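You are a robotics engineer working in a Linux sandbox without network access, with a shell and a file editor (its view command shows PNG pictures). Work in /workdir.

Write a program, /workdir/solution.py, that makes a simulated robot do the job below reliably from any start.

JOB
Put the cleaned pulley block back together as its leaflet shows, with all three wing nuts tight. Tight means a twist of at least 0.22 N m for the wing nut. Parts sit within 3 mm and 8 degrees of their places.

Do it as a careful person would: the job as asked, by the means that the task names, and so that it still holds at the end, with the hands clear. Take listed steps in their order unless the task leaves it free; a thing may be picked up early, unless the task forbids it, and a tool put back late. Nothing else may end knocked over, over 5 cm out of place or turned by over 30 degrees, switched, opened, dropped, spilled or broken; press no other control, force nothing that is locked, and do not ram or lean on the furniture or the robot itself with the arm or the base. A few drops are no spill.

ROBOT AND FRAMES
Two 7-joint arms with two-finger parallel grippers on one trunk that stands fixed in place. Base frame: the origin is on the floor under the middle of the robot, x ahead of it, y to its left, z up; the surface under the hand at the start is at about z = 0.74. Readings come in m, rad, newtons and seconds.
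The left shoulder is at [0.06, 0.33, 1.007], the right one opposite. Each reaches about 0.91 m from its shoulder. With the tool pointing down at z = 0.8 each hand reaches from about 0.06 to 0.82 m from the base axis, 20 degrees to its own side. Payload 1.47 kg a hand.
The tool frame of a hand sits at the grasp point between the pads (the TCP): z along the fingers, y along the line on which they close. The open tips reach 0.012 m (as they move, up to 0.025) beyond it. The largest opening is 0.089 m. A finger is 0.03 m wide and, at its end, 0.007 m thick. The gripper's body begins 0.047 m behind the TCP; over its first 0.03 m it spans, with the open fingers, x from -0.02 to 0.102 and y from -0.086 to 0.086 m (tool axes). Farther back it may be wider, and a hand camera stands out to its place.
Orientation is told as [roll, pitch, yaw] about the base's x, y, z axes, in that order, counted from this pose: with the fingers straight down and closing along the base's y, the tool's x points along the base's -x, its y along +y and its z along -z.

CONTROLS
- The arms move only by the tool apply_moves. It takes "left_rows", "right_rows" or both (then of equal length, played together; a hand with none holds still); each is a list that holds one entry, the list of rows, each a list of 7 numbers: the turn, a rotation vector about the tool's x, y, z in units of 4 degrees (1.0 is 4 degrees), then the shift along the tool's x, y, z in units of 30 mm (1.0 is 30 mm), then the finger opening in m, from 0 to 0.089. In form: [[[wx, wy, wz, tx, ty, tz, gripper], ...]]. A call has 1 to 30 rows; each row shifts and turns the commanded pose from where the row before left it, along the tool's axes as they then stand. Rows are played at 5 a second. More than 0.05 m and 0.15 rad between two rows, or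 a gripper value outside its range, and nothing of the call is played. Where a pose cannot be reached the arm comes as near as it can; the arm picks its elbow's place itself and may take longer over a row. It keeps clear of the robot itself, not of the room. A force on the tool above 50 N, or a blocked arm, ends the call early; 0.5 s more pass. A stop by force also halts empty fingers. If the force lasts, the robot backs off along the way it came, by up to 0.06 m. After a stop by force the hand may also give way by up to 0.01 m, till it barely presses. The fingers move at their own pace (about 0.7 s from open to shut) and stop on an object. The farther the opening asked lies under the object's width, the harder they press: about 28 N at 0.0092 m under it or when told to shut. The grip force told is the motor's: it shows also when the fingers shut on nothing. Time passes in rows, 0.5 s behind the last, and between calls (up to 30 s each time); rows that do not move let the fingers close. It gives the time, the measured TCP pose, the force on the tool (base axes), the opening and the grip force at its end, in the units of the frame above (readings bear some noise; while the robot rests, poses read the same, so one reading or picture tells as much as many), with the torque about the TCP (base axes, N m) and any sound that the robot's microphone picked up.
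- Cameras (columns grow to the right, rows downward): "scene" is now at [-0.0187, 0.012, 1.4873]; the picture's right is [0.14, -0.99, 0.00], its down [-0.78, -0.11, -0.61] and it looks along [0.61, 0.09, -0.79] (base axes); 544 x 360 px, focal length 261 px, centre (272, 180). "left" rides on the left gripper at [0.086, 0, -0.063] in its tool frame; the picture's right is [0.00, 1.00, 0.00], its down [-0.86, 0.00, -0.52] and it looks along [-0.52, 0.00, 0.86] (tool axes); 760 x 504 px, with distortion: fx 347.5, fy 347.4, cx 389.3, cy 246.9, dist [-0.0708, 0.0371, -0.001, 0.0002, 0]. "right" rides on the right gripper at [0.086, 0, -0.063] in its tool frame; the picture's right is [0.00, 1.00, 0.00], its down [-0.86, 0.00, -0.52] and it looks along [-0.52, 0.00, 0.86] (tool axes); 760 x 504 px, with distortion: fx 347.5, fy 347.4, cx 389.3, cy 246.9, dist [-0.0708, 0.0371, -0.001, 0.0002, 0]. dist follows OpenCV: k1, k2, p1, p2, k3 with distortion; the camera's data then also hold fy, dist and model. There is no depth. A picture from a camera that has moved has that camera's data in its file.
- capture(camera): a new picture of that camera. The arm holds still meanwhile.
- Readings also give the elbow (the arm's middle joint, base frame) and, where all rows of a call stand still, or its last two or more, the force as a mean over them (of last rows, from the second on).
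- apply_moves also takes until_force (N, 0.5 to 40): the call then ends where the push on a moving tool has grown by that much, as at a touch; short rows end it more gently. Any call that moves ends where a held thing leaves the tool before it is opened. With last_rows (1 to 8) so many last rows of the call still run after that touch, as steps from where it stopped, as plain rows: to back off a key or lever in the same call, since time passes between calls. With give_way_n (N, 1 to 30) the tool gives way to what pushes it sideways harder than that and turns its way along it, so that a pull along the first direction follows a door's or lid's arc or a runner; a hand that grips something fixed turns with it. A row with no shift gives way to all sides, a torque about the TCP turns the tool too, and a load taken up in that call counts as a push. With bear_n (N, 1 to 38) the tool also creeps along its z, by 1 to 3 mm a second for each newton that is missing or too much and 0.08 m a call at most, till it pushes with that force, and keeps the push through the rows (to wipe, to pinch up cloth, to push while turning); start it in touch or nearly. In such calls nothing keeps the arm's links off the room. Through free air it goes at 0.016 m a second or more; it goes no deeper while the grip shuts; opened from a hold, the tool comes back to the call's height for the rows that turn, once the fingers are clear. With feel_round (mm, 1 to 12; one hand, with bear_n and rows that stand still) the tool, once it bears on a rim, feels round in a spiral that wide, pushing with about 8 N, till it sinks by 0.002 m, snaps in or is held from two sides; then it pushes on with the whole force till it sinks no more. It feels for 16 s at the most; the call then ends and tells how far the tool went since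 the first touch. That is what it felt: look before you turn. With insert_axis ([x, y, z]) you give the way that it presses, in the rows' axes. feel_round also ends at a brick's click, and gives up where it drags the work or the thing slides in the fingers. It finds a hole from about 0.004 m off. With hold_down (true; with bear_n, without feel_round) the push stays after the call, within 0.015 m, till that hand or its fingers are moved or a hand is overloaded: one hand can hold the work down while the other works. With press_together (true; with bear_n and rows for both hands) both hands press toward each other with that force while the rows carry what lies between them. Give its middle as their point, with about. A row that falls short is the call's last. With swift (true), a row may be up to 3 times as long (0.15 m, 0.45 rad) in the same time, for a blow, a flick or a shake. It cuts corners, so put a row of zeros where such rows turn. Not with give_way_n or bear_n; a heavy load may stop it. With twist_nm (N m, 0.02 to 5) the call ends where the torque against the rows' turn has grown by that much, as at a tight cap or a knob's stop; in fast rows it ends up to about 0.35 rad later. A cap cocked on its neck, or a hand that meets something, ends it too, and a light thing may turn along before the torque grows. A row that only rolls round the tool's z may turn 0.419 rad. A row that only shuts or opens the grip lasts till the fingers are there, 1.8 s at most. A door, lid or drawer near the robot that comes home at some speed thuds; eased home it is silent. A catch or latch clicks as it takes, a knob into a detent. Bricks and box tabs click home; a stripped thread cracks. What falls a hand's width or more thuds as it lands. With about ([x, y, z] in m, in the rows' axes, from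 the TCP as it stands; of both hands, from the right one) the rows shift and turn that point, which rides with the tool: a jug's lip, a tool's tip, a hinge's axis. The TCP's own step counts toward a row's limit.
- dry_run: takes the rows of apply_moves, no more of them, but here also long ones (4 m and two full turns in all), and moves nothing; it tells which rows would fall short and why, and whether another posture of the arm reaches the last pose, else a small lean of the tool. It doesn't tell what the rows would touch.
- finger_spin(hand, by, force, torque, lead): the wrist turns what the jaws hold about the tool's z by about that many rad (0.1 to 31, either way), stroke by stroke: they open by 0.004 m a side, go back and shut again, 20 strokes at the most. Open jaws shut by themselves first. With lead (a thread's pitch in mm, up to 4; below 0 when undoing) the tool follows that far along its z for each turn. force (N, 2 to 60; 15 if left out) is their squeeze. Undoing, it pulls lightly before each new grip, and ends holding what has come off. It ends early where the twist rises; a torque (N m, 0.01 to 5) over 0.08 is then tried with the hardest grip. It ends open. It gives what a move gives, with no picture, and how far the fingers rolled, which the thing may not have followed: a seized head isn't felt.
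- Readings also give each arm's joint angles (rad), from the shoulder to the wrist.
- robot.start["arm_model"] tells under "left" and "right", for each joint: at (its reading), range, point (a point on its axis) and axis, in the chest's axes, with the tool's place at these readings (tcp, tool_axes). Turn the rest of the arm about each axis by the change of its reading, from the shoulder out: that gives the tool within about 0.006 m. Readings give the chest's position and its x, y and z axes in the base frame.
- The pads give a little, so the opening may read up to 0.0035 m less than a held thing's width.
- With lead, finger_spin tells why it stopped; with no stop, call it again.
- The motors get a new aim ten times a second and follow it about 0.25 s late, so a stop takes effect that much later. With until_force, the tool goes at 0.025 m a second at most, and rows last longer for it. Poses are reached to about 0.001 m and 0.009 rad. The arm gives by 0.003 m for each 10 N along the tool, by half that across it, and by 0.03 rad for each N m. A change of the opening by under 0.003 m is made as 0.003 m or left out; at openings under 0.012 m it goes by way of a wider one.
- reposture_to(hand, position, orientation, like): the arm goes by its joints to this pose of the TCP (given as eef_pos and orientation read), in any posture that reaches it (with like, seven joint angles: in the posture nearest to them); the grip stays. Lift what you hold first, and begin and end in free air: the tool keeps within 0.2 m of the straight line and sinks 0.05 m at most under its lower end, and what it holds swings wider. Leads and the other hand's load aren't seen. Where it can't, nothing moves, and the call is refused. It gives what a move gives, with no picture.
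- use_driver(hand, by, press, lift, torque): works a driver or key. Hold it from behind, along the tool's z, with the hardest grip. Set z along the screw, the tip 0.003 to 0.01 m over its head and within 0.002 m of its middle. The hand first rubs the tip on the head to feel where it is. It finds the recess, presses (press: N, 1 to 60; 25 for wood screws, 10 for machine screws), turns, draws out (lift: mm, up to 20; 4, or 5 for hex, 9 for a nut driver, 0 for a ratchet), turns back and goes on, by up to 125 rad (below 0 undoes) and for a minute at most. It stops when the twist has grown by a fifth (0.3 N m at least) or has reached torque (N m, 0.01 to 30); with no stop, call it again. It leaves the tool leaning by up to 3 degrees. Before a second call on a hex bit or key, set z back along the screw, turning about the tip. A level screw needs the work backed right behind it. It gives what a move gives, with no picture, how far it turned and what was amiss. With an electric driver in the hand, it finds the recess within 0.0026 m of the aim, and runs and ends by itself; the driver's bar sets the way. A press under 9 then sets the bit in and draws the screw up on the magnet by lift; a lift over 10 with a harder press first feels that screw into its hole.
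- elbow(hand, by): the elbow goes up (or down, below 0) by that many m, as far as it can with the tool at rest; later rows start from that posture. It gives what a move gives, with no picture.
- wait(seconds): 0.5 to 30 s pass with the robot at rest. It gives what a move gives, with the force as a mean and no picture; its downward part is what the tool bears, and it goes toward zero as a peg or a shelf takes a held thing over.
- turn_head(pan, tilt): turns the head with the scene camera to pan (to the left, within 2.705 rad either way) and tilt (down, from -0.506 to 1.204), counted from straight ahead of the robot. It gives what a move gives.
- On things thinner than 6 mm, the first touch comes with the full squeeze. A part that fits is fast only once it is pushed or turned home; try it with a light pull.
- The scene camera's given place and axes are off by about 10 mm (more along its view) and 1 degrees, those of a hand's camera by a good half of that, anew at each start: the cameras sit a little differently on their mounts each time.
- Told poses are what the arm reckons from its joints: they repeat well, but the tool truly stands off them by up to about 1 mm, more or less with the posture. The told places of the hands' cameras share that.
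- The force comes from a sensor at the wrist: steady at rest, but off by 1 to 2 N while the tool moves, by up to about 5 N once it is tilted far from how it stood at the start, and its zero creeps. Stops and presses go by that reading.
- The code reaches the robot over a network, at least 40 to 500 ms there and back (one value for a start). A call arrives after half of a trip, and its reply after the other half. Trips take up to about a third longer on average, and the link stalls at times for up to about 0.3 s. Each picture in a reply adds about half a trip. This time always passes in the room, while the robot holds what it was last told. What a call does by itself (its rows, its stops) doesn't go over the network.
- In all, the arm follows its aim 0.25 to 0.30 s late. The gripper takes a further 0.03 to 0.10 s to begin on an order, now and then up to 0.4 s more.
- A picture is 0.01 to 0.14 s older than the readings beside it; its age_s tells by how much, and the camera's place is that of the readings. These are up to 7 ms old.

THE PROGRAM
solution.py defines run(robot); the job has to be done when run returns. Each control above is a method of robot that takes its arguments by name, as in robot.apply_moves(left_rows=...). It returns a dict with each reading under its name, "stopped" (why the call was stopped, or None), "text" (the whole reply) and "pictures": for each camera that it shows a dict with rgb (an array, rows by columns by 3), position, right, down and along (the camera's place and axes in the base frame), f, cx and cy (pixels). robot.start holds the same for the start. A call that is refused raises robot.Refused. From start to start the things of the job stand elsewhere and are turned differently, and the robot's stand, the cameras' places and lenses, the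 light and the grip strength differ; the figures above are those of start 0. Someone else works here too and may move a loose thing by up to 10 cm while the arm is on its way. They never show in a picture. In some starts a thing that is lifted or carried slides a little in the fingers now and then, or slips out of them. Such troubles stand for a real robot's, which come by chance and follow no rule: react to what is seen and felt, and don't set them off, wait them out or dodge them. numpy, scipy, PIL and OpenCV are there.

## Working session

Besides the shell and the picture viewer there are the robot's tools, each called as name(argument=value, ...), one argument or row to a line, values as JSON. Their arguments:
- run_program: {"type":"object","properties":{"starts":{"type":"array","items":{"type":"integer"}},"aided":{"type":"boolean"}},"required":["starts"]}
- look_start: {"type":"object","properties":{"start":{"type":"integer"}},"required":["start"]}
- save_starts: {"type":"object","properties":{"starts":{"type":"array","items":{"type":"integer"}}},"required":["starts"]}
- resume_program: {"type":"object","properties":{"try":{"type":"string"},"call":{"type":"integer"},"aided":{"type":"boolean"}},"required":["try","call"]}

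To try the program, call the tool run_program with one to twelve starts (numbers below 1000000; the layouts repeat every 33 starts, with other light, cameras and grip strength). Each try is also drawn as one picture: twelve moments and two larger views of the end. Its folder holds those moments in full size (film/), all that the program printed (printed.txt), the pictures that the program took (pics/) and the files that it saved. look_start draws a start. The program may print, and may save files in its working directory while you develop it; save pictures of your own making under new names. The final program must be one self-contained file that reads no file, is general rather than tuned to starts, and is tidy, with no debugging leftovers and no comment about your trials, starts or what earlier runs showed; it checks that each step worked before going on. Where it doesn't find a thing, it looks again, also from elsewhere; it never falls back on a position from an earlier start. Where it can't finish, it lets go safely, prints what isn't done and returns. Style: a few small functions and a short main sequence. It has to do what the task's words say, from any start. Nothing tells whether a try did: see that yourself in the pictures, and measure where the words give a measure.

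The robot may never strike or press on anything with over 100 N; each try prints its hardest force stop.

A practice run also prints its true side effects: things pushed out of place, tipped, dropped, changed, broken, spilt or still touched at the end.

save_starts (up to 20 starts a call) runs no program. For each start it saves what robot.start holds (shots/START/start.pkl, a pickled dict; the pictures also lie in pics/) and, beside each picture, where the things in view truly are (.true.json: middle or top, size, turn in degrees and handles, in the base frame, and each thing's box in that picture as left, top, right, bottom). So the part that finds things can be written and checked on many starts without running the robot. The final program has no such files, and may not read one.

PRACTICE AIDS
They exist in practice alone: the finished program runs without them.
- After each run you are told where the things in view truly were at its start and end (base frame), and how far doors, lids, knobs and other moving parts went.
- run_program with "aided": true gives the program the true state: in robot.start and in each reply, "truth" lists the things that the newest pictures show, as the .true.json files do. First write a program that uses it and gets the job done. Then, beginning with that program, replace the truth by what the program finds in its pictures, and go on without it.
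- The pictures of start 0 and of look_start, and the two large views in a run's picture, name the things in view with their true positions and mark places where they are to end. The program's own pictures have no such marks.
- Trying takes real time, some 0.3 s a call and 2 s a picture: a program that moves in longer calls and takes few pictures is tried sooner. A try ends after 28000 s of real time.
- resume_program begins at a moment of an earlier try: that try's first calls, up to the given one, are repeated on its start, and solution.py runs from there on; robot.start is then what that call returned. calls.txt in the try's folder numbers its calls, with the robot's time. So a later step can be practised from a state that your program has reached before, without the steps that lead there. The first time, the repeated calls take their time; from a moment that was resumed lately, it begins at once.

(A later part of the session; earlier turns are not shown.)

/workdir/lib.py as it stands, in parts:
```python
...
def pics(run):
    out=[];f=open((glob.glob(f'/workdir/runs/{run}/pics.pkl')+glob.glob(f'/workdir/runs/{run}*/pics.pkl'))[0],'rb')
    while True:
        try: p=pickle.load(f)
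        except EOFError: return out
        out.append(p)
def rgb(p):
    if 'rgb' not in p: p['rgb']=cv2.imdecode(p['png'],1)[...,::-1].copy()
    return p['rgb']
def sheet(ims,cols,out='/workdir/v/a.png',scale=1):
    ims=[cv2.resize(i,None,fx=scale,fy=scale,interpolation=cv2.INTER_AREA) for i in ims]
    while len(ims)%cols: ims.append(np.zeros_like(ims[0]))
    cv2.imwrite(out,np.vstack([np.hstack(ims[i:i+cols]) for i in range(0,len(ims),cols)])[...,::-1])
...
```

```bash
cd /workdir && ./rng 044_start519 168 178 locate| cut -c1-200; ./rng 044_start519 245 250 locate | cut -c1-200; ./lg 044_start519 | grep -e mount -e 'hover' -e gripped | head -14 | cut -c1-130; python - <<'EOF'
from lib import *
P=pics('044_start519');ims=[]
for n in (175,180,182,248):
    p=[p for p in P if p['n']==n]
    if p: ims.append(rgb(p[0]))
sheet(ims[:4],2,scale=0.85)
EOF
```

```text
[168]  l 22  [0.4199, 0.4406, 1.021] [0.0, -0.1, 90.2] F [-0.2, 0.2, 0.0] w 0.088 0.0 q [0.08, -0.36, -0.33, 2.23, -0.12, 1.26, -1.76] t 385.2 
[169]  r 22  [0.3831, -0.0039, 0.8646] [0.3, 19.8, 178.2] F [-0.1, -0.7, 0.0] w 0.0876 0.1 q [0.74, 0.01, 0.12, 2.42, -0.53, 0.56, 1.33] t 390.3 
[170]  r 4  [0.3822, -0.004, 0.8657] [0.3, 19.8, 178.2] F [0.0, -0.7, -0.3] w 0.0876 0.0 q [0.74, 0.0, 0.12, 2.42, -0.53, 0.56, 1.33] t 391.8 
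[171] block right [-0.08 -0.58  0.   -0.52] 0.92 0.73 0.7
[172]  r 18  [0.6693, -0.2454, 0.8661] [0.0, 19.9, -98.3] F [-1.0, -0.2, -0.6] w 0.0876 0.0 q [0.08, 0.55, -0.05, 1.62, 0.46, 0.96, -1.66] t 396.3 
[174]  r 10  [0.6821, -0.1599, 0.8073] [0.2, 0.1, -97.9] F [0.2, -0.8, -0.3] w 0.0716 0.1 q [0.37, 0.77, -0.14, 1.4, 0.12, 0.98, -1.23] t 399.5 
[175] hover middle plate False right 0.0 0.0 0.99 [0. 0. 0. 0.]
[176]  r 7 {'until_force': 6} [0.6816, -0.1599, 0.7776] [0.1, 0.1, -97.9] F [0.3, -0.6, -0.2] w 0.0716 0.1 q [0.36, 0.82, -0.13, 1.41, 0.12, 0.92, -1.23] t 401.8 
[177]  r 2  [0.6837, -0.1597, 0.782] [0.3, 0.2, -97.9] F [1.4, -0.1, 4.2] w 0.0 21.7 q [0.36, 0.82, -0.13, 1.4, 0.12, 0.93, -1.23] t 403.7 
[177] gripped 0.0 [ 2.75 -0.7   4.74 -0.05  0.17]
[177] TROUBLE the jaws have not closed on the middle plate
[178]  r 2  [0.6839, -0.1592, 0.7825] [-0.2, 0.0, -97.9] F [0.0, -0.9, 5.8] w 0.0076 0.1 q [0.36, 0.82, -0.13, 1.39, 0.12, 0.95, -1.23] t 405.7 

[245]  r 13  [0.6192, -0.0536, 0.8666] [0.3, 20.3, 179.9] F [0.1, -0.5, -0.2] w 0.088 0.0 q [0.45, 0.44, 0.05, 1.86, -0.36, 0.56, 0.77] t 563.0 
[247]  r 20  [0.6429, -0.0637, 0.7967] [0.1, -0.1, -106.8] F [0.5, -0.1, -0.5] w 0.0721 0.0 q [0.16, 0.81, 0.37, 1.42, -0.32, 0.98, -0.67] t 568.4 
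[248] hover middle plate False right 0.0 0.0 0.99 [0. 0. 0. 0.]
[249]  r 14 {'until_force': 6} [0.6433, -0.0641, 0.7712] [0.3, -0.1, -106.9] F [-0.4, -1.5, 2.1] w 0.0724 0.6 q [0.17, 0.85, 0.35, 1.43, -0.34, 0.92, -0.66] t 572.2 STOP14  changed by as much as
[249] touch [ 0.63  0.01  4.91 -0.14 -0.11]
[249] TROUBLE the fingers have met something over the middle plate
[250]  r 6  [0.6425, -0.0639, 0.8637] [0.1, -0.1, -106.8] F [0.4, -0.4, -0.5] w 0.0721 0.1 q [0.16, 0.72, 0.39, 1.37, -0.28, 1.11, -0.69] t 574.1 

[31] hover cheek plate False left 0.0 0.0 0.96 [0. 0. 0. 0.]
[33] gripped 0.012 [ 0.61 -0.46  0.89  0.18  0.23]
[54] mount left [ -1.58  -1.86  -1.92 -10.95  -7.58   2.06] [439.8    0.05 740.    -0.18]
[73] mount right [ -4.37  -0.23 -19.57  13.49  -5.81  11.27] [439.92  -0.48 740.    -0.3 ]
[79] hover collar False right 0.0 180.0 1.0 [ 0.  -0.6  0.   0. ]
[81] gripped 0.02 [-0.4   0.59  0.43  0.32 -0.29]
[96] hover spacer False left 0.0 345.0 0.98 [0. 0. 0. 0.]
[98] gripped 0.0156 [ 0.58  0.35  0.16 -0.16 -0.11]
[120] hover bush False left 0.0 330.0 0.98 [0.  0.6 0.  0. ]
[122] gripped 0.0188 [ 0.1  -0.59 -0.1   0.02  0.11]
[133] hover sheave False left 0.0 180.0 0.99 [0. 0. 0. 0.]
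[135] gripped 0.056 [ 0.38  0.34 -0.05  0.09 -0.11]
[154] hover hook False left 0.0 0.0 0.72 [0. 0. 0. 0.]
[156] gripped 0.024 [ 0.26  0.31  0.19  0.07 -0.  ]
```

View /workdir/v/a.png

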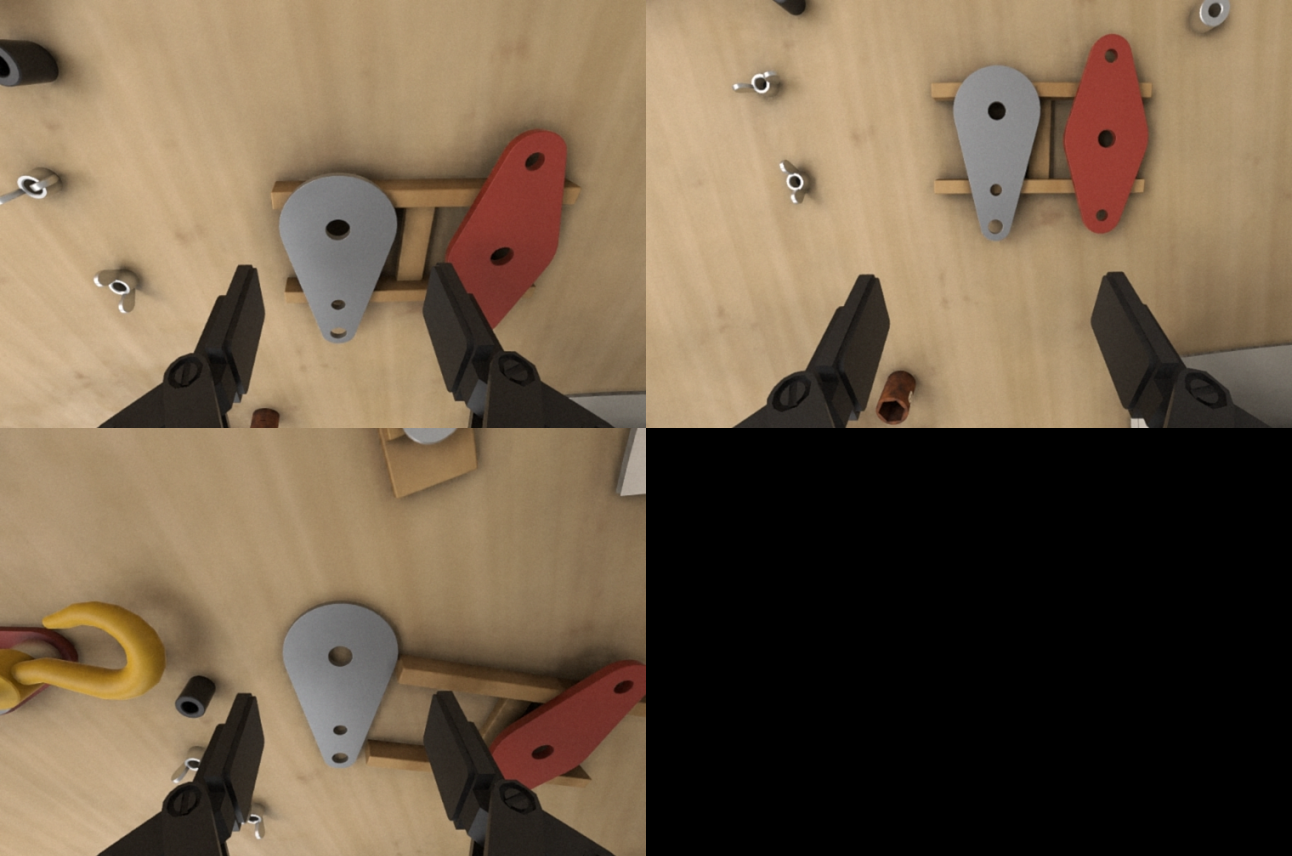

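```bash
cd /workdir && ls && wc -l src/*.py final_043.py && cat src/a_parts.py
```

```text
__pycache__
build.py
cal0.py
cam.py
dev.py
dev_flip.py
dev_full.py
dev_nut.py
dev_res.py
drops.pkl
ed.py
ev
exp1.py
final_043.py
lg
lib.py
m0.npy
meas.py
meas2.py
ov.py
pics
rect.py
rng
runs
sheet.py
shots
shw.py
solution.py
src
src_015
src_023
src_025
src_033
src_034
src_036
src_042
start0
t1.py
t10.py
t11.py
t12.py
t13.py
t14.py
t15.py
t16.py
t17.py
t18.py
t19.py
t2.py
t3.py
t4.py
t5.py
t6.py
t7.py
t8.py
t9.py
tab.py
tab2.py
tdet.out
tdet.py
v
   165 src/a_parts.py
   215 src/b_vision.py
   201 src/c_arm.py
   205 src/d_bench.py
   636 src/e_job.py
    19 src/f_main.py
  1417 final_043.py
  2858 total
"""Puts the pulley block together as its leaflet shows and tightens the three wing nuts.

Lengths are in metres, except the sizes in the parts list, which are in millimetres.
A pose of a part is (x, y, height of its underside, yaw).
"""
from contextlib import suppress
from copy import copy
from dataclasses import dataclass
from itertools import combinations, product

import cv2
import numpy as np
from numpy.lib.stride_tricks import sliding_window_view
from scipy.ndimage import binary_fill_holes, distance_transform_edt, label, map_coordinates
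from scipy.optimize import least_squares
from scipy.spatial.transform import Rotation

MM = 0.001
TABLE = 0.74
PIN_PITCH = 55 * MM
PIN_HEIGHT = 60 * MM


class Trouble(Exception):
    """A step has not worked."""


def heading(yaw):
    return np.array([np.cos(yaw), np.sin(yaw), 0.0])


def turn_z(yaw):
    return np.column_stack([heading(yaw), heading(yaw + np.pi / 2), [0, 0, 1]])


def wrap(angle, period=2 * np.pi):
    return (angle + period / 2) % period - period / 2


def in_space(xy):
    return np.pad(xy, ((0, 0), (0, 1)))


def placed(points, pose):
    return points @ turn_z(pose[3]).T + pose[:3]


def raised(pose, by):
    return pose + by * np.eye(len(pose))[2]


def apart(a, b):
    return np.hypot(a[0] - b[0], a[1] - b[1])


# ---------------------------------------------------------------- the parts

def outline(discs):
    """Evenly spaced points on the convex hull of discs (x, y, radius), and their normals."""
    discs = np.array(discs, float) * MM
    angles = np.linspace(0, 2 * np.pi, 721)
    normals = np.column_stack([np.cos(angles), np.sin(angles)])
    outer = discs[np.argmax(normals @ discs[:, :2].T + discs[:, 2], axis=1)]
    points = outer[:, :2] + normals * outer[:, 2:]
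    run = np.r_[0, np.cumsum(np.linalg.norm(np.diff(points, axis=0), axis=1))]
    at = np.linspace(0, run[-1], int(np.clip(run[-1] / (1.5 * MM), 28, 110)), endpoint=False)
    return [np.column_stack([np.interp(at, run, c) for c in a.T]) for a in (points, normals)]


class Kind:
    """A kind of part: how it looks from above and where the fingers take it.

    solids: (discs, lowest height that shows its colour, top); holes: (x, radius, top).
    symmetry: the turn after which it looks the same, 0 if it is round.
    lies_at: height of its underside over the table; tips: of the fingertips over its underside.
    corner: how far toward the low corner of a leaning fingertip it is held.
    lowered_to: how far over its seat it is let go; below 0, it is lowered till it touches.
    sure: the score from which a match counts.
    upright: if this is the shape of a part that has fallen over, the part as it stands.
    """

    def __init__(self, name, colour, solids, holes=(), symmetry=0.0, width=0, tips=1.5, grip_at=0,
                 lies_at=0, corner=7, lowered_to=-5, sure=None, upright=None):
        self.name, self.colour, self.symmetry = name, colour, symmetry
        self.upright, self.fallen, self.corner = upright or self, bool(upright), corner * MM
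        self.width, self.tips, self.grip_at = width * MM, tips * MM, grip_at * MM
        self.lies_at, self.lowered_to = TABLE + lies_at * MM, lowered_to * MM
        self.outlines = [outline(discs) for discs, _, _ in solids]
        self.top, self.sure = solids[0][2] * MM, sure or (0.6 if symmetry else 0.8)
        self.radius = max(np.linalg.norm(xy, axis=1).max() for xy, _ in self.outlines)
        self.area = sum(cv2.contourArea(xy.astype(np.float32)) for xy, _ in self.outlines)
        edges = []
        for (xy, normals), (_, low, top) in zip(self.outlines, solids):
            outside = [(xy @ n.T - (p * n).sum(1)).max(1) > 0.2 * MM
                       for p, n in self.outlines if p is not xy]
            edge = np.c_[xy, normals, np.tile([low * MM, top * MM], (len(xy), 1))]
            edges.append(edge[np.all(outside + [np.ones(len(xy))], axis=0)])
        for x, radius, top in holes:
            xy, normals = outline([(x, 0, radius)])
            edges.append(np.c_[xy, -normals, np.full(xy.shape, top * MM)])
        self.edges = np.vstack(edges)

    def rim(self, eye):
        """The points of the outline that show from eye (in the part's axes), and their normals."""
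        xy, normals, heights = np.hsplit(self.edges, 3)
        facing = ((eye[:2] - xy) * normals).sum(1) > 0
        return np.c_[xy, np.where(facing, *heights.T)], in_space(normals)


def hook_solids(side):
    bow = [(x, side * y, radius) for x, y, radius in (
        (11, 0, 5.3), (20.6, -0.5, 5.4), (41.9, -16.8, 7.3), (50.6, -19, 7.7), (61.1, -17.2, 7.8),
        (67.9, -11, 8), (70.5, -1.8, 8), (68.8, 7.3, 7), (63.5, 14.9, 5.8), (55.3, 18.3, 4.8),
        (47, 18.5, 4.2), (41.5, 18.8, 2.5))]
    return [([(0, 0, 12)], 0, 16)] + [(pair, 8, 8) for pair in zip(bow, bow[1:])]


RHOMBUS = [(-55, 0, 13.75), (0, 0, 29.75), (55, 0, 13.75)]
CHEEK = Kind("cheek plate", "red", [(RHOMBUS, 0.5, 5)], symmetry=np.pi, width=12, tips=22)
PINS = Kind("pins", "grey", [([(x, 0, 3.1)], 60, 60) for x in (0, -55, 55)], symmetry=np.pi)
COLLAR = Kind("collar", "grey", [([(0, 0, 9.7)], 12, 12)], [(0, 4.6, 12)], width=20)
SPACER = Kind("spacer", "black", [([(0, 0, 7.9)], 0, 18)], width=16)
BUSH = Kind("bush", "yellow", [([(0, 0, 9.4)], 0, 18)], width=19)
SHEAVE = Kind("sheave", "grey", [([(0, 0, 27.6)], 2, 17)], [(0, 10, 17)], width=56)
HOOK = Kind("hook", "yellow", hook_solids(1), [(0, 4.5, 16)], symmetry=2 * np.pi, width=24)
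MIDDLE = Kind("middle plate", "grey", [([(0, 0, 29.9), (82, 0, 10.8)], 4, 4)],
              [(0, 6.4, 4), (55, 4.5, 4), (82, 5.4, 4)], symmetry=2 * np.pi, width=60, tips=-2.5,
              grip_at=9, lies_at=14)
COVER = Kind("cover plate", "red", [(RHOMBUS, 0.5, 5)], [(-55, 4.5, 5), (0, 6.4, 5), (55, 4.5, 5)],
             symmetry=np.pi, width=60, tips=-2.5, lies_at=14)
WASHER = Kind("washer", "grey", [([(0, 0, 10.9)], 2, 2)], [(0, 4.6, 2)], width=22, tips=-3,
              lies_at=15, lowered_to=3.5)
NUT = Kind("wing nut", "grey", [([(0, 0, 6.3)], 9, 9)] + [
    ([(9 * s, 0, 1.7), (15 * s, 0, 1.7)], 16.5, 16.5) for s in (-1, 1)], [(0, 4, 9)],
    symmetry=np.pi, width=15)


def fallen_tube(kind, length, width):
    corners = [(x * (length / 2 - 1), y * (width / 2 - 1), 1) for x in (-1, 1) for y in (-1, 1)]
    return Kind(kind.name, kind.colour, [(corners, 0.35 * width, 0.65 * width)], symmetry=np.pi,
                width=width, tips=0.5, corner=0, sure=0.7, upright=kind)


FALLEN_NUT = Kind(
    NUT.name, NUT.colour, [([(6, -4.5, 2), (6, 4.5, 2), (11, -4, 3), (11, 4, 3)], 7, 7)]
    + [([(0, 11.8 * s, 4.8), (7, 7.5 * s, 1.2)], 6, 6) for s in (-1, 1)],
    symmetry=2 * np.pi, width=33, tips=0, sure=0.52, upright=NUT)
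FLIPPED_HOOK = Kind(HOOK.name, HOOK.colour, hook_solids(-1), [(0, 4.5, 16)], symmetry=2 * np.pi,
                    width=24, upright=HOOK)
FALLEN = {COLLAR: fallen_tube(COLLAR, 12, 20), SPACER: fallen_tube(SPACER, 18, 16),
          BUSH: fallen_tube(BUSH, 18, 19), NUT: FALLEN_NUT, HOOK: FLIPPED_HOOK}
KINDS = [CHEEK, COLLAR, SPACER, BUSH, SHEAVE, HOOK, MIDDLE, COVER, WASHER, NUT]


def middle_of(kind, pose):
    """The middle of what shows of a part."""
    return placed(np.r_[kind.edges[:, :2].mean(0), kind.edges[:, 4:].mean()], pose)


@dataclass(eq=False)
class Thing:
    kind: Kind
    pose: np.ndarray
    score: float = 0.0
```

```bash
cd /workdir && cat src/e_job.py
```

```text
# ---------------------------------------------------------------- the job

LOOK_HEIGHT = 0.21
CARRY_HEIGHT = 0.034
LEANS = np.radians([0, 15, 25, 35, 45, 55, -20])
RIGHTING_DEGREES = {COLLAR: 62, SPACER: 62, BUSH: 62, NUT: 70, HOOK: 82}
HOOK_LENGTH = 0.077
JUST_HANDLED = 3.0
TRIES = 12
SURVEY_XS, SURVEY_YS = (0.46, 0.64), {"left": (-0.04, 0.13, 0.3), "right": (0.04, -0.13)}
SEARCH_SPOTS = list(product(np.arange(0.32, 0.85, 0.16), np.arange(-0.28, 0.6, 0.16)))
HOOK_PIN, MIDDLE_PIN, TIE_PIN = 1, 0, -1
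PIN_NAMES = {HOOK_PIN: "hook", MIDDLE_PIN: "middle", TIE_PIN: "tie"}
HOOK_LEVEL, COVER_LEVEL = 17, 45
LEAFLET = [  # part, its pin, height of its underside over the table in mm
    (COLLAR, HOOK_PIN, 5), (SPACER, TIE_PIN, 5), (BUSH, MIDDLE_PIN, 5), (SHEAVE, MIDDLE_PIN, 5),
    (HOOK, HOOK_PIN, HOOK_LEVEL), (MIDDLE, MIDDLE_PIN, 23),
    (COLLAR, HOOK_PIN, 33), (SPACER, TIE_PIN, 27), (BUSH, MIDDLE_PIN, 27), (SHEAVE, MIDDLE_PIN, 27),
    (COVER, MIDDLE_PIN, COVER_LEVEL),
    (WASHER, HOOK_PIN, 50), (WASHER, MIDDLE_PIN, 50), (WASHER, TIE_PIN, 50)]
NUT_LEVEL = 52
THREAD_LEFT = 6.5 * MM
LEAD_PER_RADIAN = 1.25 * MM / (2 * np.pi)
WING_GRIP = 11.5 * MM
WING_ROOM = 0.042
SEATED_TORQUE = 0.12
TIGHT_TORQUE = 0.32


def left_at(kind, pose):
    """A part that a hand has left on the table under pose; this outweighs any sighting."""
    return Thing(kind, np.r_[pose[:2], TABLE, pose[3]], JUST_HANDLED)


@dataclass
class Hold:
    """How a part sits in a hand: its pose as seen from the upright hand, and the hand's lean."""
    kind: Kind
    offset: np.ndarray
    lean: float
    width: float

    @classmethod
    def planned(cls, thing, turn, lean):
        """The hold at a lean; the steeper that is, the farther behind the tips the part is."""
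        kind, corner = thing.kind, thing.kind.corner + 0.026 * max(lean - 0.6, 0)
        contact = np.array([-np.sign(lean) * corner, 0, tip_depth(kind.width)])
        contact = on_tool(contact, np.r_[0, 0, 0, 0, lean])
        rise = max(kind.tips, TABLE + 0.3 * MM - thing.pose[2])
        rise += (FINGER_HALF_WIDTH - corner) * abs(np.sin(lean))
        offset = np.r_[contact - turn_z(turn) @ [kind.grip_at, 0, rise], turn]
        return cls(kind, offset, lean, kind.width)

    def can_right(self):
        """Whether leaning the hand back would stand a fallen part up, or turn the hook over."""
        kind = self.kind
        leans_enough = self.lean < 0 if kind is FLIPPED_HOOK else self.lean <= 0
        return kind.fallen and leans_enough and abs(wrap(self.offset[3], kind.symmetry)) < 0.1

    def righted(self):
        """The hold that stands a fallen part up, or has the hook hang just past the vertical."""
        upright = self.kind.upright
        lean = np.radians(RIGHTING_DEGREES[upright])
        depth = HOOK_LENGTH if upright is HOOK else 0.7 * upright.top
        tipping = Rotation.from_euler("y", lean - self.lean)
        middle = tipping.apply(raised(self.offset[:3], 0.75 * self.kind.top))
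        return Hold(upright, np.r_[raised(middle, -depth), np.pi / 2], lean, self.width)

    def hand(self, pose):
        yaw = pose[3] - self.offset[3]
        return np.r_[pose[:3] - turn_z(yaw) @ self.offset[:3], yaw, self.lean]

    def part(self, hand):
        return np.r_[placed(self.offset[:3], hand), hand[3] + self.offset[3]]

    def settle(self, hand, pose):
        """Takes note of where the part really is; the jaws centre it between them."""
        along, _, up = turn_z(-hand[3]) @ (pose[:3] - hand[:3])
        self.offset = np.r_[along, 0, up, pose[3] - hand[3]]


@dataclass
class Nut:
    """A nut on its pin: the yaw of its wings on the block, its height over its seat, its twist."""
    wings: float
    height: float
    twist: float = 0.0


class Job:
    def __init__(self, robot):
        self.arms = [Arm(robot, "left"), Arm(robot, "right")]
        self.robot, self.bench = robot, Bench()
        self.sighted_by, self.may_be_on, self.misses, self.nuts = None, False, 0, {}
        for arm in self.arms:
            self.bench.chart(arm.view(robot.start["pictures"][arm.side], slack=8 * MM))

    # getting about

    def allows(self, arm, pose, opening=0.06):
        return arm.reaches(pose) and self.bench.clears(pose, opening)

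    def park(self, arm):
        goal = np.array([0.42, 0.44 * arm.sign, 1.02, arm.sign * np.pi / 2, 0])
        if np.abs(arm.pose - goal).max() > 0.01:
            self.travel(arm, goal, alone=False)

    def travel(self, arm, goal, alone=True):
        """Takes a hand up, over and down to goal, with the other hand out of its way."""
        if alone:
            self.park(self.arms[arm is self.arms[0]])
        if not arm.hold:
            arm.untangle()
        route = [arm.above(arm.pose), arm.above(goal)]
        if not all(self.allows(arm, pose) for pose in np.linspace(*route, 20)[1:-1]):
            middle = np.mean(route, axis=0)[:3].clip(max=[0.45, 0.35, 2])
            route[1:1] = [np.r_[middle, pose[3:]] for pose in route]
        arm.move(*route, goal)

    def carry(self, arm, goal):
        """Takes the held part to goal just above the loose parts, higher only over the block."""
        hold, gaps = arm.hold, self.bench.gaps(TABLE + 0.025)
        low = hold.hand(np.r_[0, 0, TABLE + CARRY_HEIGHT, 0])[2]
        way = eased(arm.pose, goal, 0.03)
        reach = max(hold.kind.radius, 0.04) + 0.015 + 0.15 * abs(np.sin(goal[4]))
        heights = low + (gap_at(gaps, way) < reach) * (self.bench.headroom() - CARRY_HEIGHT)
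        run = np.linalg.norm(way[:, None, :2] - way[:, :2], axis=2)
        way[:, 2] = np.max(heights - np.maximum(run - 0.02, 0), axis=1)
        start = np.r_[arm.pose[:2], way[0, 2], arm.pose[3:]]
        arm.follow(np.vstack([eased(arm.pose, start), way, eased(way[-1], goal)]))

    # looking

    def outlook(self, arm, point, yaw, height=LOOK_HEIGHT):
        """A pose that shows a point of the table as nearly from above as can be, or None."""
        inward = heading(arm.facing(point))
        for back, turn, lean in product((0, 0.03, 0.06, 0.1, 0.15), np.radians(
                [0, 30, -30, 60, -60, 90, -90, 135, -135, 180]), np.radians([20, 35, 50, 0])):
            eye = np.r_[point[:2], TABLE + height] + back * inward
            axes = tool_axes(np.r_[eye, yaw + turn, lean])
            pose = arm.within_turn(np.r_[eye - axes @ CAMERA, yaw + turn, lean])
            right, down, along = CAMERA_AXES @ axes.T @ (np.r_[point[:2], TABLE] - eye)
            if -0.4 < down / along < 0.12 and abs(right / along) < 0.7 and self.allows(arm, pose):
                return pose

    def look(self, arm, point, yaw, height=LOOK_HEIGHT):
        pose, arm.opening = self.outlook(arm, point, yaw, height), WIDE_OPEN
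        if pose is None:
            raise Trouble("found no pose to look from")
        self.travel(arm, pose)
        return arm.view()

    def survey(self):
        """Looks the table over, each hand from its own side."""
        for arm in self.arms:
            for i, y in enumerate(SURVEY_YS[arm.side]):
                for x in SURVEY_XS[::(-1) ** i]:
                    pose = np.array([x, y + arm.sign * CAMERA[0], 0.98, arm.sign * np.pi / 2, 0])
                    pose = arm.within_turn(pose)
                    if self.allows(arm, pose):
                        self.travel(arm, pose)
                        self.bench.note(arm.view(slack=8 * MM))
        LOG("survey", [(t.kind.name, *mm(t.pose)[:2].round().tolist(), round(float(t.score), 2)) for t in self.bench.things])

    def search(self, kind, near, reach):
        """Looks for a missing part, from the nearest places outward; tells whether it is found."""
        bench = self.bench
        count = len(bench.loose(kind))
        for spot in sorted([near[:2], *SEARCH_SPOTS], key=lambda spot: apart(spot, near)):
            spot = np.r_[spot, TABLE]
            arm = min(self.arms, key=lambda a: apart(spot, a.shoulder) + 0.3 * apart(spot, a.pose))
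            pose = self.outlook(arm, spot, arm.facing(spot))
            if apart(spot, near) > reach or pose is None:
                continue
            view = self.look(arm, spot, pose[3])
            if stray := locate(bench.unexplained(view), kind, spot, 0.11):
                bench.enter(Thing(stray.kind, stray.pose, JUST_HANDLED))
            bench.note(view)
            LOG("search", kind.name, mm(spot), stray and mm(stray.pose), len(bench.loose(kind)) - count)
            if len(bench.loose(kind)) > count:
                return True
        return False

    def rummage(self, kind, near):
        """Finds a part that leans on something or lies on the block by its colour, and frees it."""
        bench = self.bench
        for spot in [near[:3]] + [thing.pose[:3] for thing in bench.stacked()[:1]]:
            arm = min(self.arms, key=lambda arm: apart(spot, arm.shoulder))
            if bench.stack and self.sighted_by is not arm:
                self.see_block(arm)
            for _ in range(3):
                patch = bench.odd_patch(self.look(arm, spot, arm.facing(spot)), kind, spot)
                LOG("rummage", kind.name, mm(spot), patch is not None and (patch.sum() * 4, mm(core(patch))))
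                if patch is None:
                    break
                spot = core(patch)
            else:
                return self.drag_free(arm, kind, patch)

    def calibrate(self, arm, pose):
        """Works out the camera's mounting error from views of the cheek plate all round."""
        views, poses = [], []
        for i, turn in enumerate(np.radians([-140, -100, -60, -20, 20, 60, 100, 140]) * arm.sign):
            yaw = arm.facing(pose) + turn
            aside = heading(yaw + np.pi / 2) * (0, 0.06, 0, -0.06)[i % 4]
            views.append(self.look(arm, pose[:3] + aside, yaw, (0.2, 0.28)[i % 2]))
            rough = match(views[-1], CHEEK, pose, 0.03, 0.2)
            poses.append(sized_plate(views[-1], rough.pose).pose)
        arm.mount, pose = solve_mount(views, poses)
        LOG("mount", arm.side, arm.mount * 1e3, mm(pose))
        return pose

    def inspect(self, thing, turn):
        """Has the hand that would take a thing look at it closely; searches if it isn't there."""
        kind, pose, bench = thing.kind, thing.pose, self.bench
        arm, hold = self.plan_grasp(thing, self.arms)
        if bench.stack and self.sighted_by is not arm:
            self.see_block(arm)
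        bench.forget(thing)
        yaw = hold.hand(pose)[3] if hold else arm.facing(pose)
        view = self.look(arm, middle_of(kind, pose), yaw + turn)
        seen = locate(view.without(bench.stacked()), kind.upright, pose)
        if seen and not (seen.kind.fallen and bench.near(seen)):
            bench.note(view)
            bench.enter(seen)
            return arm, seen
        if not self.search(kind.upright, pose, 0.22):
            self.rummage(kind.upright, pose)

    def find(self, kind):
        """A loose part of this kind, and the arm that has just seen it."""
        for turn in np.radians([0, 0, 45, -45, 90, -90]):
            if not self.bench.loose(kind) and not self.search(kind, WORK_SITE, np.inf):
                break
            likeliest = max(self.bench.loose(kind), key=lambda thing: thing.score)
            if found := self.inspect(likeliest, turn):
                return found
        raise Trouble(f"no {kind.name} is to be seen")

    def see_block(self, arm):
        """Finds the block anew, as this hand's camera has it; returns the view."""
        bench = self.bench
        mark, level = (CHEEK, COVER_LEVEL * MM) if bench.has(COVER) else (PINS, 0)
        for aside in (0, 0.04, -0.04, 0):
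            yaw = arm.handiest([np.r_[bench.block + [0, 0, 0, turn], 0] for turn in (0, np.pi)])[3]
            view = self.look(arm, bench.block[:3] + aside * heading(yaw + np.pi / 2), yaw)
            rough = match(view, mark, raised(bench.block, level), 0.012, 0.2)
            if rough.score < 0.55:
                rough = match(view, mark, raised(bench.block, level), 0.12)
            seen = refine(view, mark, rough.pose, 2, (4, 2.5))
            pins = refine(view, PINS, raised(seen.pose, -level), 2, (2.5, 2))
            LOG("block", arm.side, mm(pins.pose - bench.block), round(rough.score, 2), round(seen.score, 2), round(pins.score, 2))
            if rough.score > 0.55 and pins.score > 0.45:
                moved, bench.block = apart(pins.pose, bench.block), pins.pose
                if moved < 0.015:
                    self.sighted_by = arm
                    return view
        raise Trouble("the block is not to be seen")

    # picking up and putting down

    def plan_grasp(self, thing, arms):
        """The arm and the hold that take a thing with the least lean and room for the fingers.

        If there is no such hold, it is None and the arm is the nearest.
        """
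        kind, gaps, plans = thing.kind, self.bench.gaps(thing.pose[2] + 2 * MM, thing), []
        turns = np.radians([0, 180] if kind.upright is HOOK or kind.symmetry and not kind.fallen
                           else np.arange(0, 360, 15))
        if kind is WASHER and thing.pose[2] > TABLE:
            row = self.bench.boards[-1].pose[3] if self.bench.boards else np.pi / 2
            turns = thing.pose[3] - row + np.radians([90, -90, 78, -78, 102, -102])
        reach = kind.width / 2 + 0.013
        fingers = np.array([(x, y * s, 0.02) for x in (-0.014, 0, 0.014)
                            for y in (reach - 0.007, reach) for s in (1, -1)])
        leans = {COVER: LEANS[:3], FALLEN_NUT: LEANS[:-1]}.get(kind, LEANS)
        barred = self.bench.high_ground() & (thing.pose[2] == TABLE)
        for arm, turn, lean in product(arms, turns, leans):
            hold = Hold.planned(thing, turn, lean)
            hand = arm.within_turn(hold.hand(thing.pose))
            if gap_at(barred, on_tool(fingers, hand)).any():
                continue
            if all(self.allows(arm, raised(hand, by), kind.width + 0.016) for by in (0, 0.035)):
                room = gap_at(gaps, on_tool(fingers, hand)).min()
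                cost = lean - 2 if hold.can_right() and room > 2 * MM else abs(lean) + (lean != 0)
                cost += (50 * max(0.012 - room, 0) + apart(hand, arm.shoulder)
                         + 0.03 * abs(hand[3] - arm.facing(hand)))
                plans.append((cost, arm, hold))
        plans += [(10 + apart(thing.pose, arm.shoulder), arm, None) for arm in arms]
        return min(plans, key=lambda plan: plan[0])[1:]

    def pick(self, arm, thing, hold):
        kind, hand = thing.kind, arm.within_turn(hold.hand(thing.pose))
        arm.opening = kind.width + (0.03 if kind is CHEEK else 0.012)
        self.misses += 1
        self.travel(arm, raised(hand, 0.045 if kind is CHEEK else 0.03))
        still = match(arm.view(), kind, thing.pose, (arm.opening - kind.width) / 3, 0.05)
        LOG("hover", kind.name, kind.fallen, arm.side, np.degrees(hold.lean), np.degrees(hold.offset[3]), round(still.score, 2), mm(still.pose - thing.pose))
< truncated lines 301-346 >
...ce[1], -0.12, 0.28)]
        yaw = arm.facing(near) - arm.sign * np.pi / 2 * (hold.lean > 0.5 or flipped)
        wrist = turn_z(-hold.offset[3]) @ [0.1 * np.sin(hold.lean), 0, 0]
        hand_room = np.outer([0.5, 1], [-0.11, 0, 0] if flipped else wrist)
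        points = np.vstack([in_space(hold.kind.edges[::4, :2]), hand_room])
        for spot in self.bench.free_spots(points, [yaw + hold.offset[3]], near):
            hand = arm.within_turn(hold.hand(spot))
            if self.allows(arm, hand) and arm.reaches(np.r_[spot[:2], TRAVEL_HEIGHT, hand[3], 0]):
                return self.put_down(arm, [spot])
        raise Trouble(f"there is no room for the {hold.kind.name}")

    def drag_free(self, arm, kind, patch):
        """Presses the fingertips on a part that can't be gripped as it lies, and drags it clear."""
        room = sum(self.bench.gaps(TABLE + floor).clip(max=0.015) for floor in (0, 0.055))
        yaw, top, arm.opening = self.bench.way_out(patch), core(patch, room), 0.0
        turns = sorted(np.radians(np.arange(0, 360, 15)), key=lambda turn: abs(np.cos(turn)))
        for lean, turn in product(LEANS[:-1], turns):
            corner = np.array([-np.sign(lean) * FINGER_HALF_WIDTH, 0, tip_depth(0)])
            hand = np.r_[top[:2], TABLE, yaw + turn, lean]
            hand = arm.within_turn(hand - np.r_[tool_axes(hand) @ corner, 0, 0])
            start = raised(hand, 0.08 if lean == 0 else 0.03)
            if self.allows(arm, start, 0) and self.allows(arm, raised(hand, 0.02), 0):
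                break
        else:
            raise Trouble(f"no hand reaches the {kind.name}")
        self.travel(arm, start)
        if arm.feel(hand, 4, 0.02):
            LOG("drag", np.degrees([yaw, lean]), mm(arm.measured() - hand), arm.force)
            shares = np.linspace(-0.3, 1, 30).clip(min=0) ** 1.5
            arm.play(arm.pose + np.outer(shares, np.r_[DRAG * heading(yaw), 0, 0]), bear_n=5)
            LOG("dragged", arm.stopped, mm(arm.measured() - hand), arm.force)
        end = top[:2] + arm.place[:2] - hand[:2]
        self.bench.enter(left_at(kind, np.r_[end, 0, 0]))
        self.sighted_by = None
        arm.move(arm.above(arm.pose))

    def draw_nearer(self, arm, thing):
        """Hooks the fingertips behind a cover plate that is out of reach and draws it in."""
        arm.opening = 0.02
        yaw = arm.handiest([np.r_[thing.pose + [0, 0, 0, s * np.pi / 2], 0] for s in (1, -1)])[3]
        behind = raised(thing.pose[:3], 1.5 * MM) - heading(yaw) * (COVER.width / 2 + 0.01)
        corner = np.array([-FINGER_HALF_WIDTH, 0, tip_depth(arm.opening)])
        hands = [np.r_[behind - on_tool(corner, np.r_[0, 0, 0, yaw, lean]), yaw, lean]
                 for lean in np.radians([25, 35, 45, 55, 62])]
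        hands = [h for h in hands if self.allows(arm, h) and self.allows(arm, raised(h, 0.02))]
        if not hands:
            raise Trouble("no hand reaches behind the cover plate")
        self.travel(arm, raised(hands[0], 0.02))
        if not arm.feel(hands[0], 4):
            arm.feel(hands[0] + np.r_[0.095 * heading(yaw), 0, 0], 10, 0.024)
            thing.pose = thing.pose + np.r_[arm.place[:2] - hands[0][:2], 0, 0] * 0.93
        LOG("drawn", np.degrees(hands[0][4]), mm(arm.measured() - hands[0]), arm.stopped)
        arm.move(arm.above(arm.pose))

    def take(self, kind):
        """Picks up a part; one that is hemmed in, fallen over or far off is first set right."""
        for _ in range(8):
            arm, thing = self.find(kind)
            arm, hold = self.plan_grasp(thing, [arm])
            on_rack = self.bench.on_rack(thing)
            if kind is COVER and on_rack and not hold:
                self.draw_nearer(arm, thing)
            elif kind is not CHEEK and not on_rack and (not hold or self.misses > 1):
                self.misses = 1
                self.bench.remove(thing)
                self.drag_free(arm, kind, footprint(thing, 0))
            elif hold:
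                self.pick(arm, thing, hold)
                if hold.kind is kind and (hold.lean == 0 or kind in (CHEEK, MIDDLE, COVER, WASHER)):
                    return arm
                if hold.can_right():
                    arm.hold = hold.righted()
                self.set_aside(arm)
        raise Trouble(f"can't get an upright hold of the {kind.name}")

    def let_go(self):
        """Puts down what a hand still holds, notes where a part was lost, and lifts the hands."""
        for arm in self.arms:
            if arm.holds():
                self.set_aside(arm)
            elif arm.hold:
                pose = arm.hold.part(arm.pose)
                self.may_be_on |= gap_at(self.bench.gaps(TABLE + 0.055), pose) < 0.025
                self.bench.things.append(left_at(arm.hold.kind, pose))
                self.release(arm)
            elif arm.pose[2] < TRAVEL_HEIGHT - 0.005:
                arm.move(arm.above(arm.pose))

    # putting together

    def set_up_block(self):
        """Brings the cheek plate to a clear place in reach of both hands and calibrates on it."""
        arm, bench = self.take(CHEEK), self.bench
        line = np.outer(np.arange(-0.08, 0.12, 0.02), [1, 0, 0])
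        site = bench.free_spots(line, np.radians([0, 90, 180, 270]), WORK_SITE)[0]
        self.put_down(arm, [site, site + [0, 0, 0, np.pi]])
        for arm in (arm, self.arms[arm is self.arms[0]]):
            site = self.calibrate(arm, site)
        bench.block, bench.stack = site, [(CHEEK, MIDDLE_PIN, 0), (PINS, MIDDLE_PIN, 0)]
        bench.things = [thing for thing in bench.things if thing.kind is not CHEEK]

    def lower_onto(self, arm, kind, pin, level):
        """Lowers the held part down its pin, feeling round if it misses."""
        place, hold = self.bench.place_of(kind, pin, level), arm.hold
        place[3] += 0 if kind.symmetry else hold.offset[3]
        turns = np.arange(0, 2 * np.pi, kind.symmetry or np.pi)
        seat = arm.handiest([hold.hand(place + [0, 0, 0, turn]) for turn in turns])
        if kind is NUT:
            seat[3] = arm.facing(seat) + np.pi / 2
        over = raised(seat, self.bench.headroom() - level * MM)
        self.sighted_by = None
        self.carry(arm, over)
        self.may_be_on = True
        slack = {SHEAVE: 16 * MM, NUT: 9 * MM}.get(kind, 4 * MM - min(kind.tips, 0))
        lowest = -2.5 * MM
        arm.feel(raised(seat, PIN_HEIGHT + 3 * MM - level * MM), 4, 0.02)
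        for push, bearing in ((4.5, 0), (9, 10), (4.5, 30 if kind is SHEAVE else 10)):
            if arm.place[2] > seat[2] + slack and arm.holds():
                arm.feel(np.r_[arm.pose[:2], seat[2] + kind.lowered_to, seat[3:]], push, 0.018)
                LOG("seat", kind.name, push, bool(arm.stopped), mm(arm.measured() - seat), arm.force)
            if arm.place[2] > seat[2] + slack and arm.holds() and bearing:
                arm.feel_round(bearing)
                lowest = -9 * MM
                LOG("felt round", mm(arm.measured() - seat), arm.force)
        if not arm.holds() or not lowest < arm.place[2] - seat[2] < slack:
            if arm.feel(np.r_[arm.pose[:2], over[2:]], 8, 0.02) and arm.holds():
                self.release(arm)
            raise Trouble(f"the {kind.name} has not gone down its pin")

    def press_home(self, arm, place):
        """Presses a sheave, which may sit tight on its bush, down; tells whether there is one."""
        arm.opening = 0.03
        top = raised(place, SHEAVE.top + tip_depth(arm.opening))
        hand = arm.handiest([np.r_[top + [0, 0, 0, turn], 0] for turn in (0, np.pi)])
        self.travel(arm, raised(hand, 0.025))
        arm.feel(raised(hand, -5 * MM), 5, 0.02)
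        LOG("press", mm(arm.measured() - hand))
        if arm.place[2] > hand[2] + 1 * MM:
            arm.feel(raised(hand, -0.025), 38, 0.01)
            LOG("pressed", mm(arm.measured() - hand))
        rest, self.sighted_by = arm.place[2] - hand[2], None
        arm.move(arm.above(arm.pose))
        if rest > 2.2 * MM:
            raise Trouble("the sheave does not go down on its bush")
        return rest > -3 * MM

    def gauge(self, arm, kind, place, turn=0.0):
        """Shuts the jaws where a part should be and turns it; tells whether it is there."""
        hold, arm.opening = Hold.planned(Thing(kind, place), 0, 0), kind.width + 0.008
        hand = arm.handiest([hold.hand(place + [0, 0, 6 * MM, half]) for half in (0, np.pi)])
        self.travel(arm, raised(hand, TABLE + self.bench.headroom() - place[2] - 0.01))
        arm.feel(hand, 5, 0.024)
        arm.grip(0)
        there, self.sighted_by = abs(arm.width - kind.width) < 3 * MM, None
        LOG("gauge", arm.width, mm(arm.measured() - hand), np.degrees(turn))
        if there and turn:
            arm.twist(arm.pose[3] + turn, step=0.05)
        self.release(arm)
        return there

    def straighten_hook(self, arm):
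        """Turns the hook on its pin till it points straight out; tells whether it is there."""
        for _ in range(4):
            place = self.bench.place_of(HOOK, HOOK_PIN, HOOK_LEVEL)
            view = self.look(arm, middle_of(HOOK, place), arm.pose[3])
            shown = match(view, HOOK, place, 2 * MM, 2)
            askew = refine(view, HOOK, shown.pose).pose[3] - place[3]
            LOG("on hook", round(shown.score, 2), np.degrees(askew))
            if shown.score < 0.6 or abs(askew) < np.radians(2):
                return shown.score >= 0.6
            self.gauge(arm, HOOK, place + [0, 0, 0, askew], -askew)
            self.see_block(arm)
        raise Trouble("the hook does not point straight out")

    def nearest_arm(self):
        return min(self.arms, key=lambda arm: apart(arm.pose, self.bench.block))

    def is_on(self, kind, pin, level):
        arm = self.nearest_arm()
        view = self.see_block(arm)
        place = self.bench.place_of(kind, pin, level)
        if kind is SHEAVE:
            return self.press_home(arm, place)
        if kind is SPACER:
            return self.gauge(arm, kind, place)
        if kind is HOOK:
            return self.straighten_hook(arm)
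        shown = match(view, kind, place, 2 * MM, 0.3)
        LOG("on", kind.name, round(shown.score, 2), mm(shown.pose - place))
        return shown.score > (0.6 if kind is BUSH else 0.4)

    def fit(self, kind, pin, level):
        """Puts a part on its pin, unless an earlier attempt has left it there after all."""
        if not (self.may_be_on and self.is_on(kind, pin, level)):
            self.may_be_on = False
            arm = self.take(kind)
            self.lower_onto(arm, kind, pin, level)
            self.release(arm)
            if not self.is_on(kind, pin, level):
                raise Trouble(f"the {kind.name} is not on its pin")
        self.may_be_on = False
        self.bench.stack.append((kind, pin, level))

    # the nuts

    def start_nut(self, pin):
        """Turns a nut onto its pin till a light pull shows that it holds."""
        arm = self.take(NUT)
        self.lower_onto(arm, NUT, pin, NUT_LEVEL)
        yaw = arm.pose[3]
        for _ in range(3):
            arm.twist(yaw - np.pi, bear_n=4, twist_nm=SEATED_TORQUE)
            LOG("started", arm.stopped, mm(arm.measured()), arm.force, arm.moment)
            arm.ease_off()
            held = arm.feel(raised(arm.pose, 4 * MM), 4, 0.006)
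            if not arm.holds():
                break
            if held:
                self.bench.stack.append((NUT, pin, NUT_LEVEL))
                self.nuts[pin] = Nut(arm.pose[3] - self.bench.block[3], THREAD_LEFT)
                return self.release(arm)
            arm.twist(yaw, twist_nm=SEATED_TORQUE)
            arm.feel(raised(arm.pose, -7 * MM), 3, 0.008)
        raise Trouble("the wing nut has not caught its thread")

    def tighten(self, arm, zero):
        """Turns a nut on in small steps, pressing the block down; returns the last twist."""
        force, twist = 20, 0
        arm.play(np.array([arm.pose] * 4), bear_n=force)
        while twist < TIGHT_TORQUE and arm.pose[3] > arm.facing(arm.pose) - np.radians(150):
            arm.twist(arm.pose[3] - 0.17, step=0.1, bear_n=force)
            force, twist = min(force + 3, 38), arm.moment[2] - zero
            LOG("twist", round(twist, 2), mm(arm.measured()), arm.force, arm.width)
        arm.ease_off()
        return twist

    def screw_down(self, pin):
        """Runs a nut down by its wings, half a turn at a time, till it is tight."""
        arm, nut, bench = self.nearest_arm(), self.nuts[pin], self.bench
        if nut.twist >= TIGHT_TORQUE and nut.height > 2 * MM:
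            raise Trouble("the wing nut binds before it is down")
        self.see_block(arm)
        seat = raised(bench.place_of(NUT, pin, NUT_LEVEL)[:3], WING_GRIP + tip_depth(4 * MM))
        facing, arm.opening = arm.facing(seat), WING_ROOM
        yaw = facing + wrap(bench.block[3] + nut.wings - facing, np.pi)
        self.travel(arm, np.r_[raised(seat, nut.height + 0.015), yaw, 0])
        if arm.feel(raised(arm.pose, -0.015), 5, 0.024):
            raise Trouble("the fingers have met something beside the wing nut")
        for _ in range(22):
            start, zero = arm.pose[3], arm.moment[2]
            arm.grip(0)
            if not 2 * MM < arm.width < 6 * MM:
                arm.grip(WING_ROOM)
                nut.wings += np.pi / 3
                raise Trouble("the jaws have not closed on the wings")
            if (nut.twist >= SEATED_TORQUE
                    or arm.twist(facing - np.pi / 2, 0.6 * MM, twist_nm=SEATED_TORQUE)):
                nut.twist = self.tighten(arm, zero)
                seat[:2] = arm.place[:2]
            wings = arm.pose[3]
            nut.height = max(nut.height - (start - wings) * LEAD_PER_RADIAN, 0)
            LOG("stroke", round(nut.height * 1e3, 2), arm.width, arm.force, arm.moment)
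            arm.grip(WING_ROOM)
            if nut.twist >= TIGHT_TORQUE:
                arm.adopt_reading()
                self.see_block(arm)
            nut.wings = wings - bench.block[3]
            if nut.twist >= TIGHT_TORQUE:
                return
            half_back = np.r_[raised(seat, nut.height), wings + np.pi, 0]
            arm.play(np.linspace(arm.pose, half_back, 9)[1:])
        raise Trouble("the wing nut does not get tight")

    def persist(self, step, *details):
        """Does a step, starting over when it doesn't work."""
        for tries_left in reversed(range(TRIES)):
            try:
                self.let_go()
                return step(*details)
            except (Trouble, self.robot.Refused) as trouble:
                LOG("TROUBLE", trouble)
                if not tries_left:
                    raise

    def withdraw(self):
        """Lets go of everything and takes the hands clear."""
        with suppress(Trouble, self.robot.Refused):
            self.let_go()
        for arm in self.arms:
            with suppress(Trouble, self.robot.Refused):
                self.park(arm)
```

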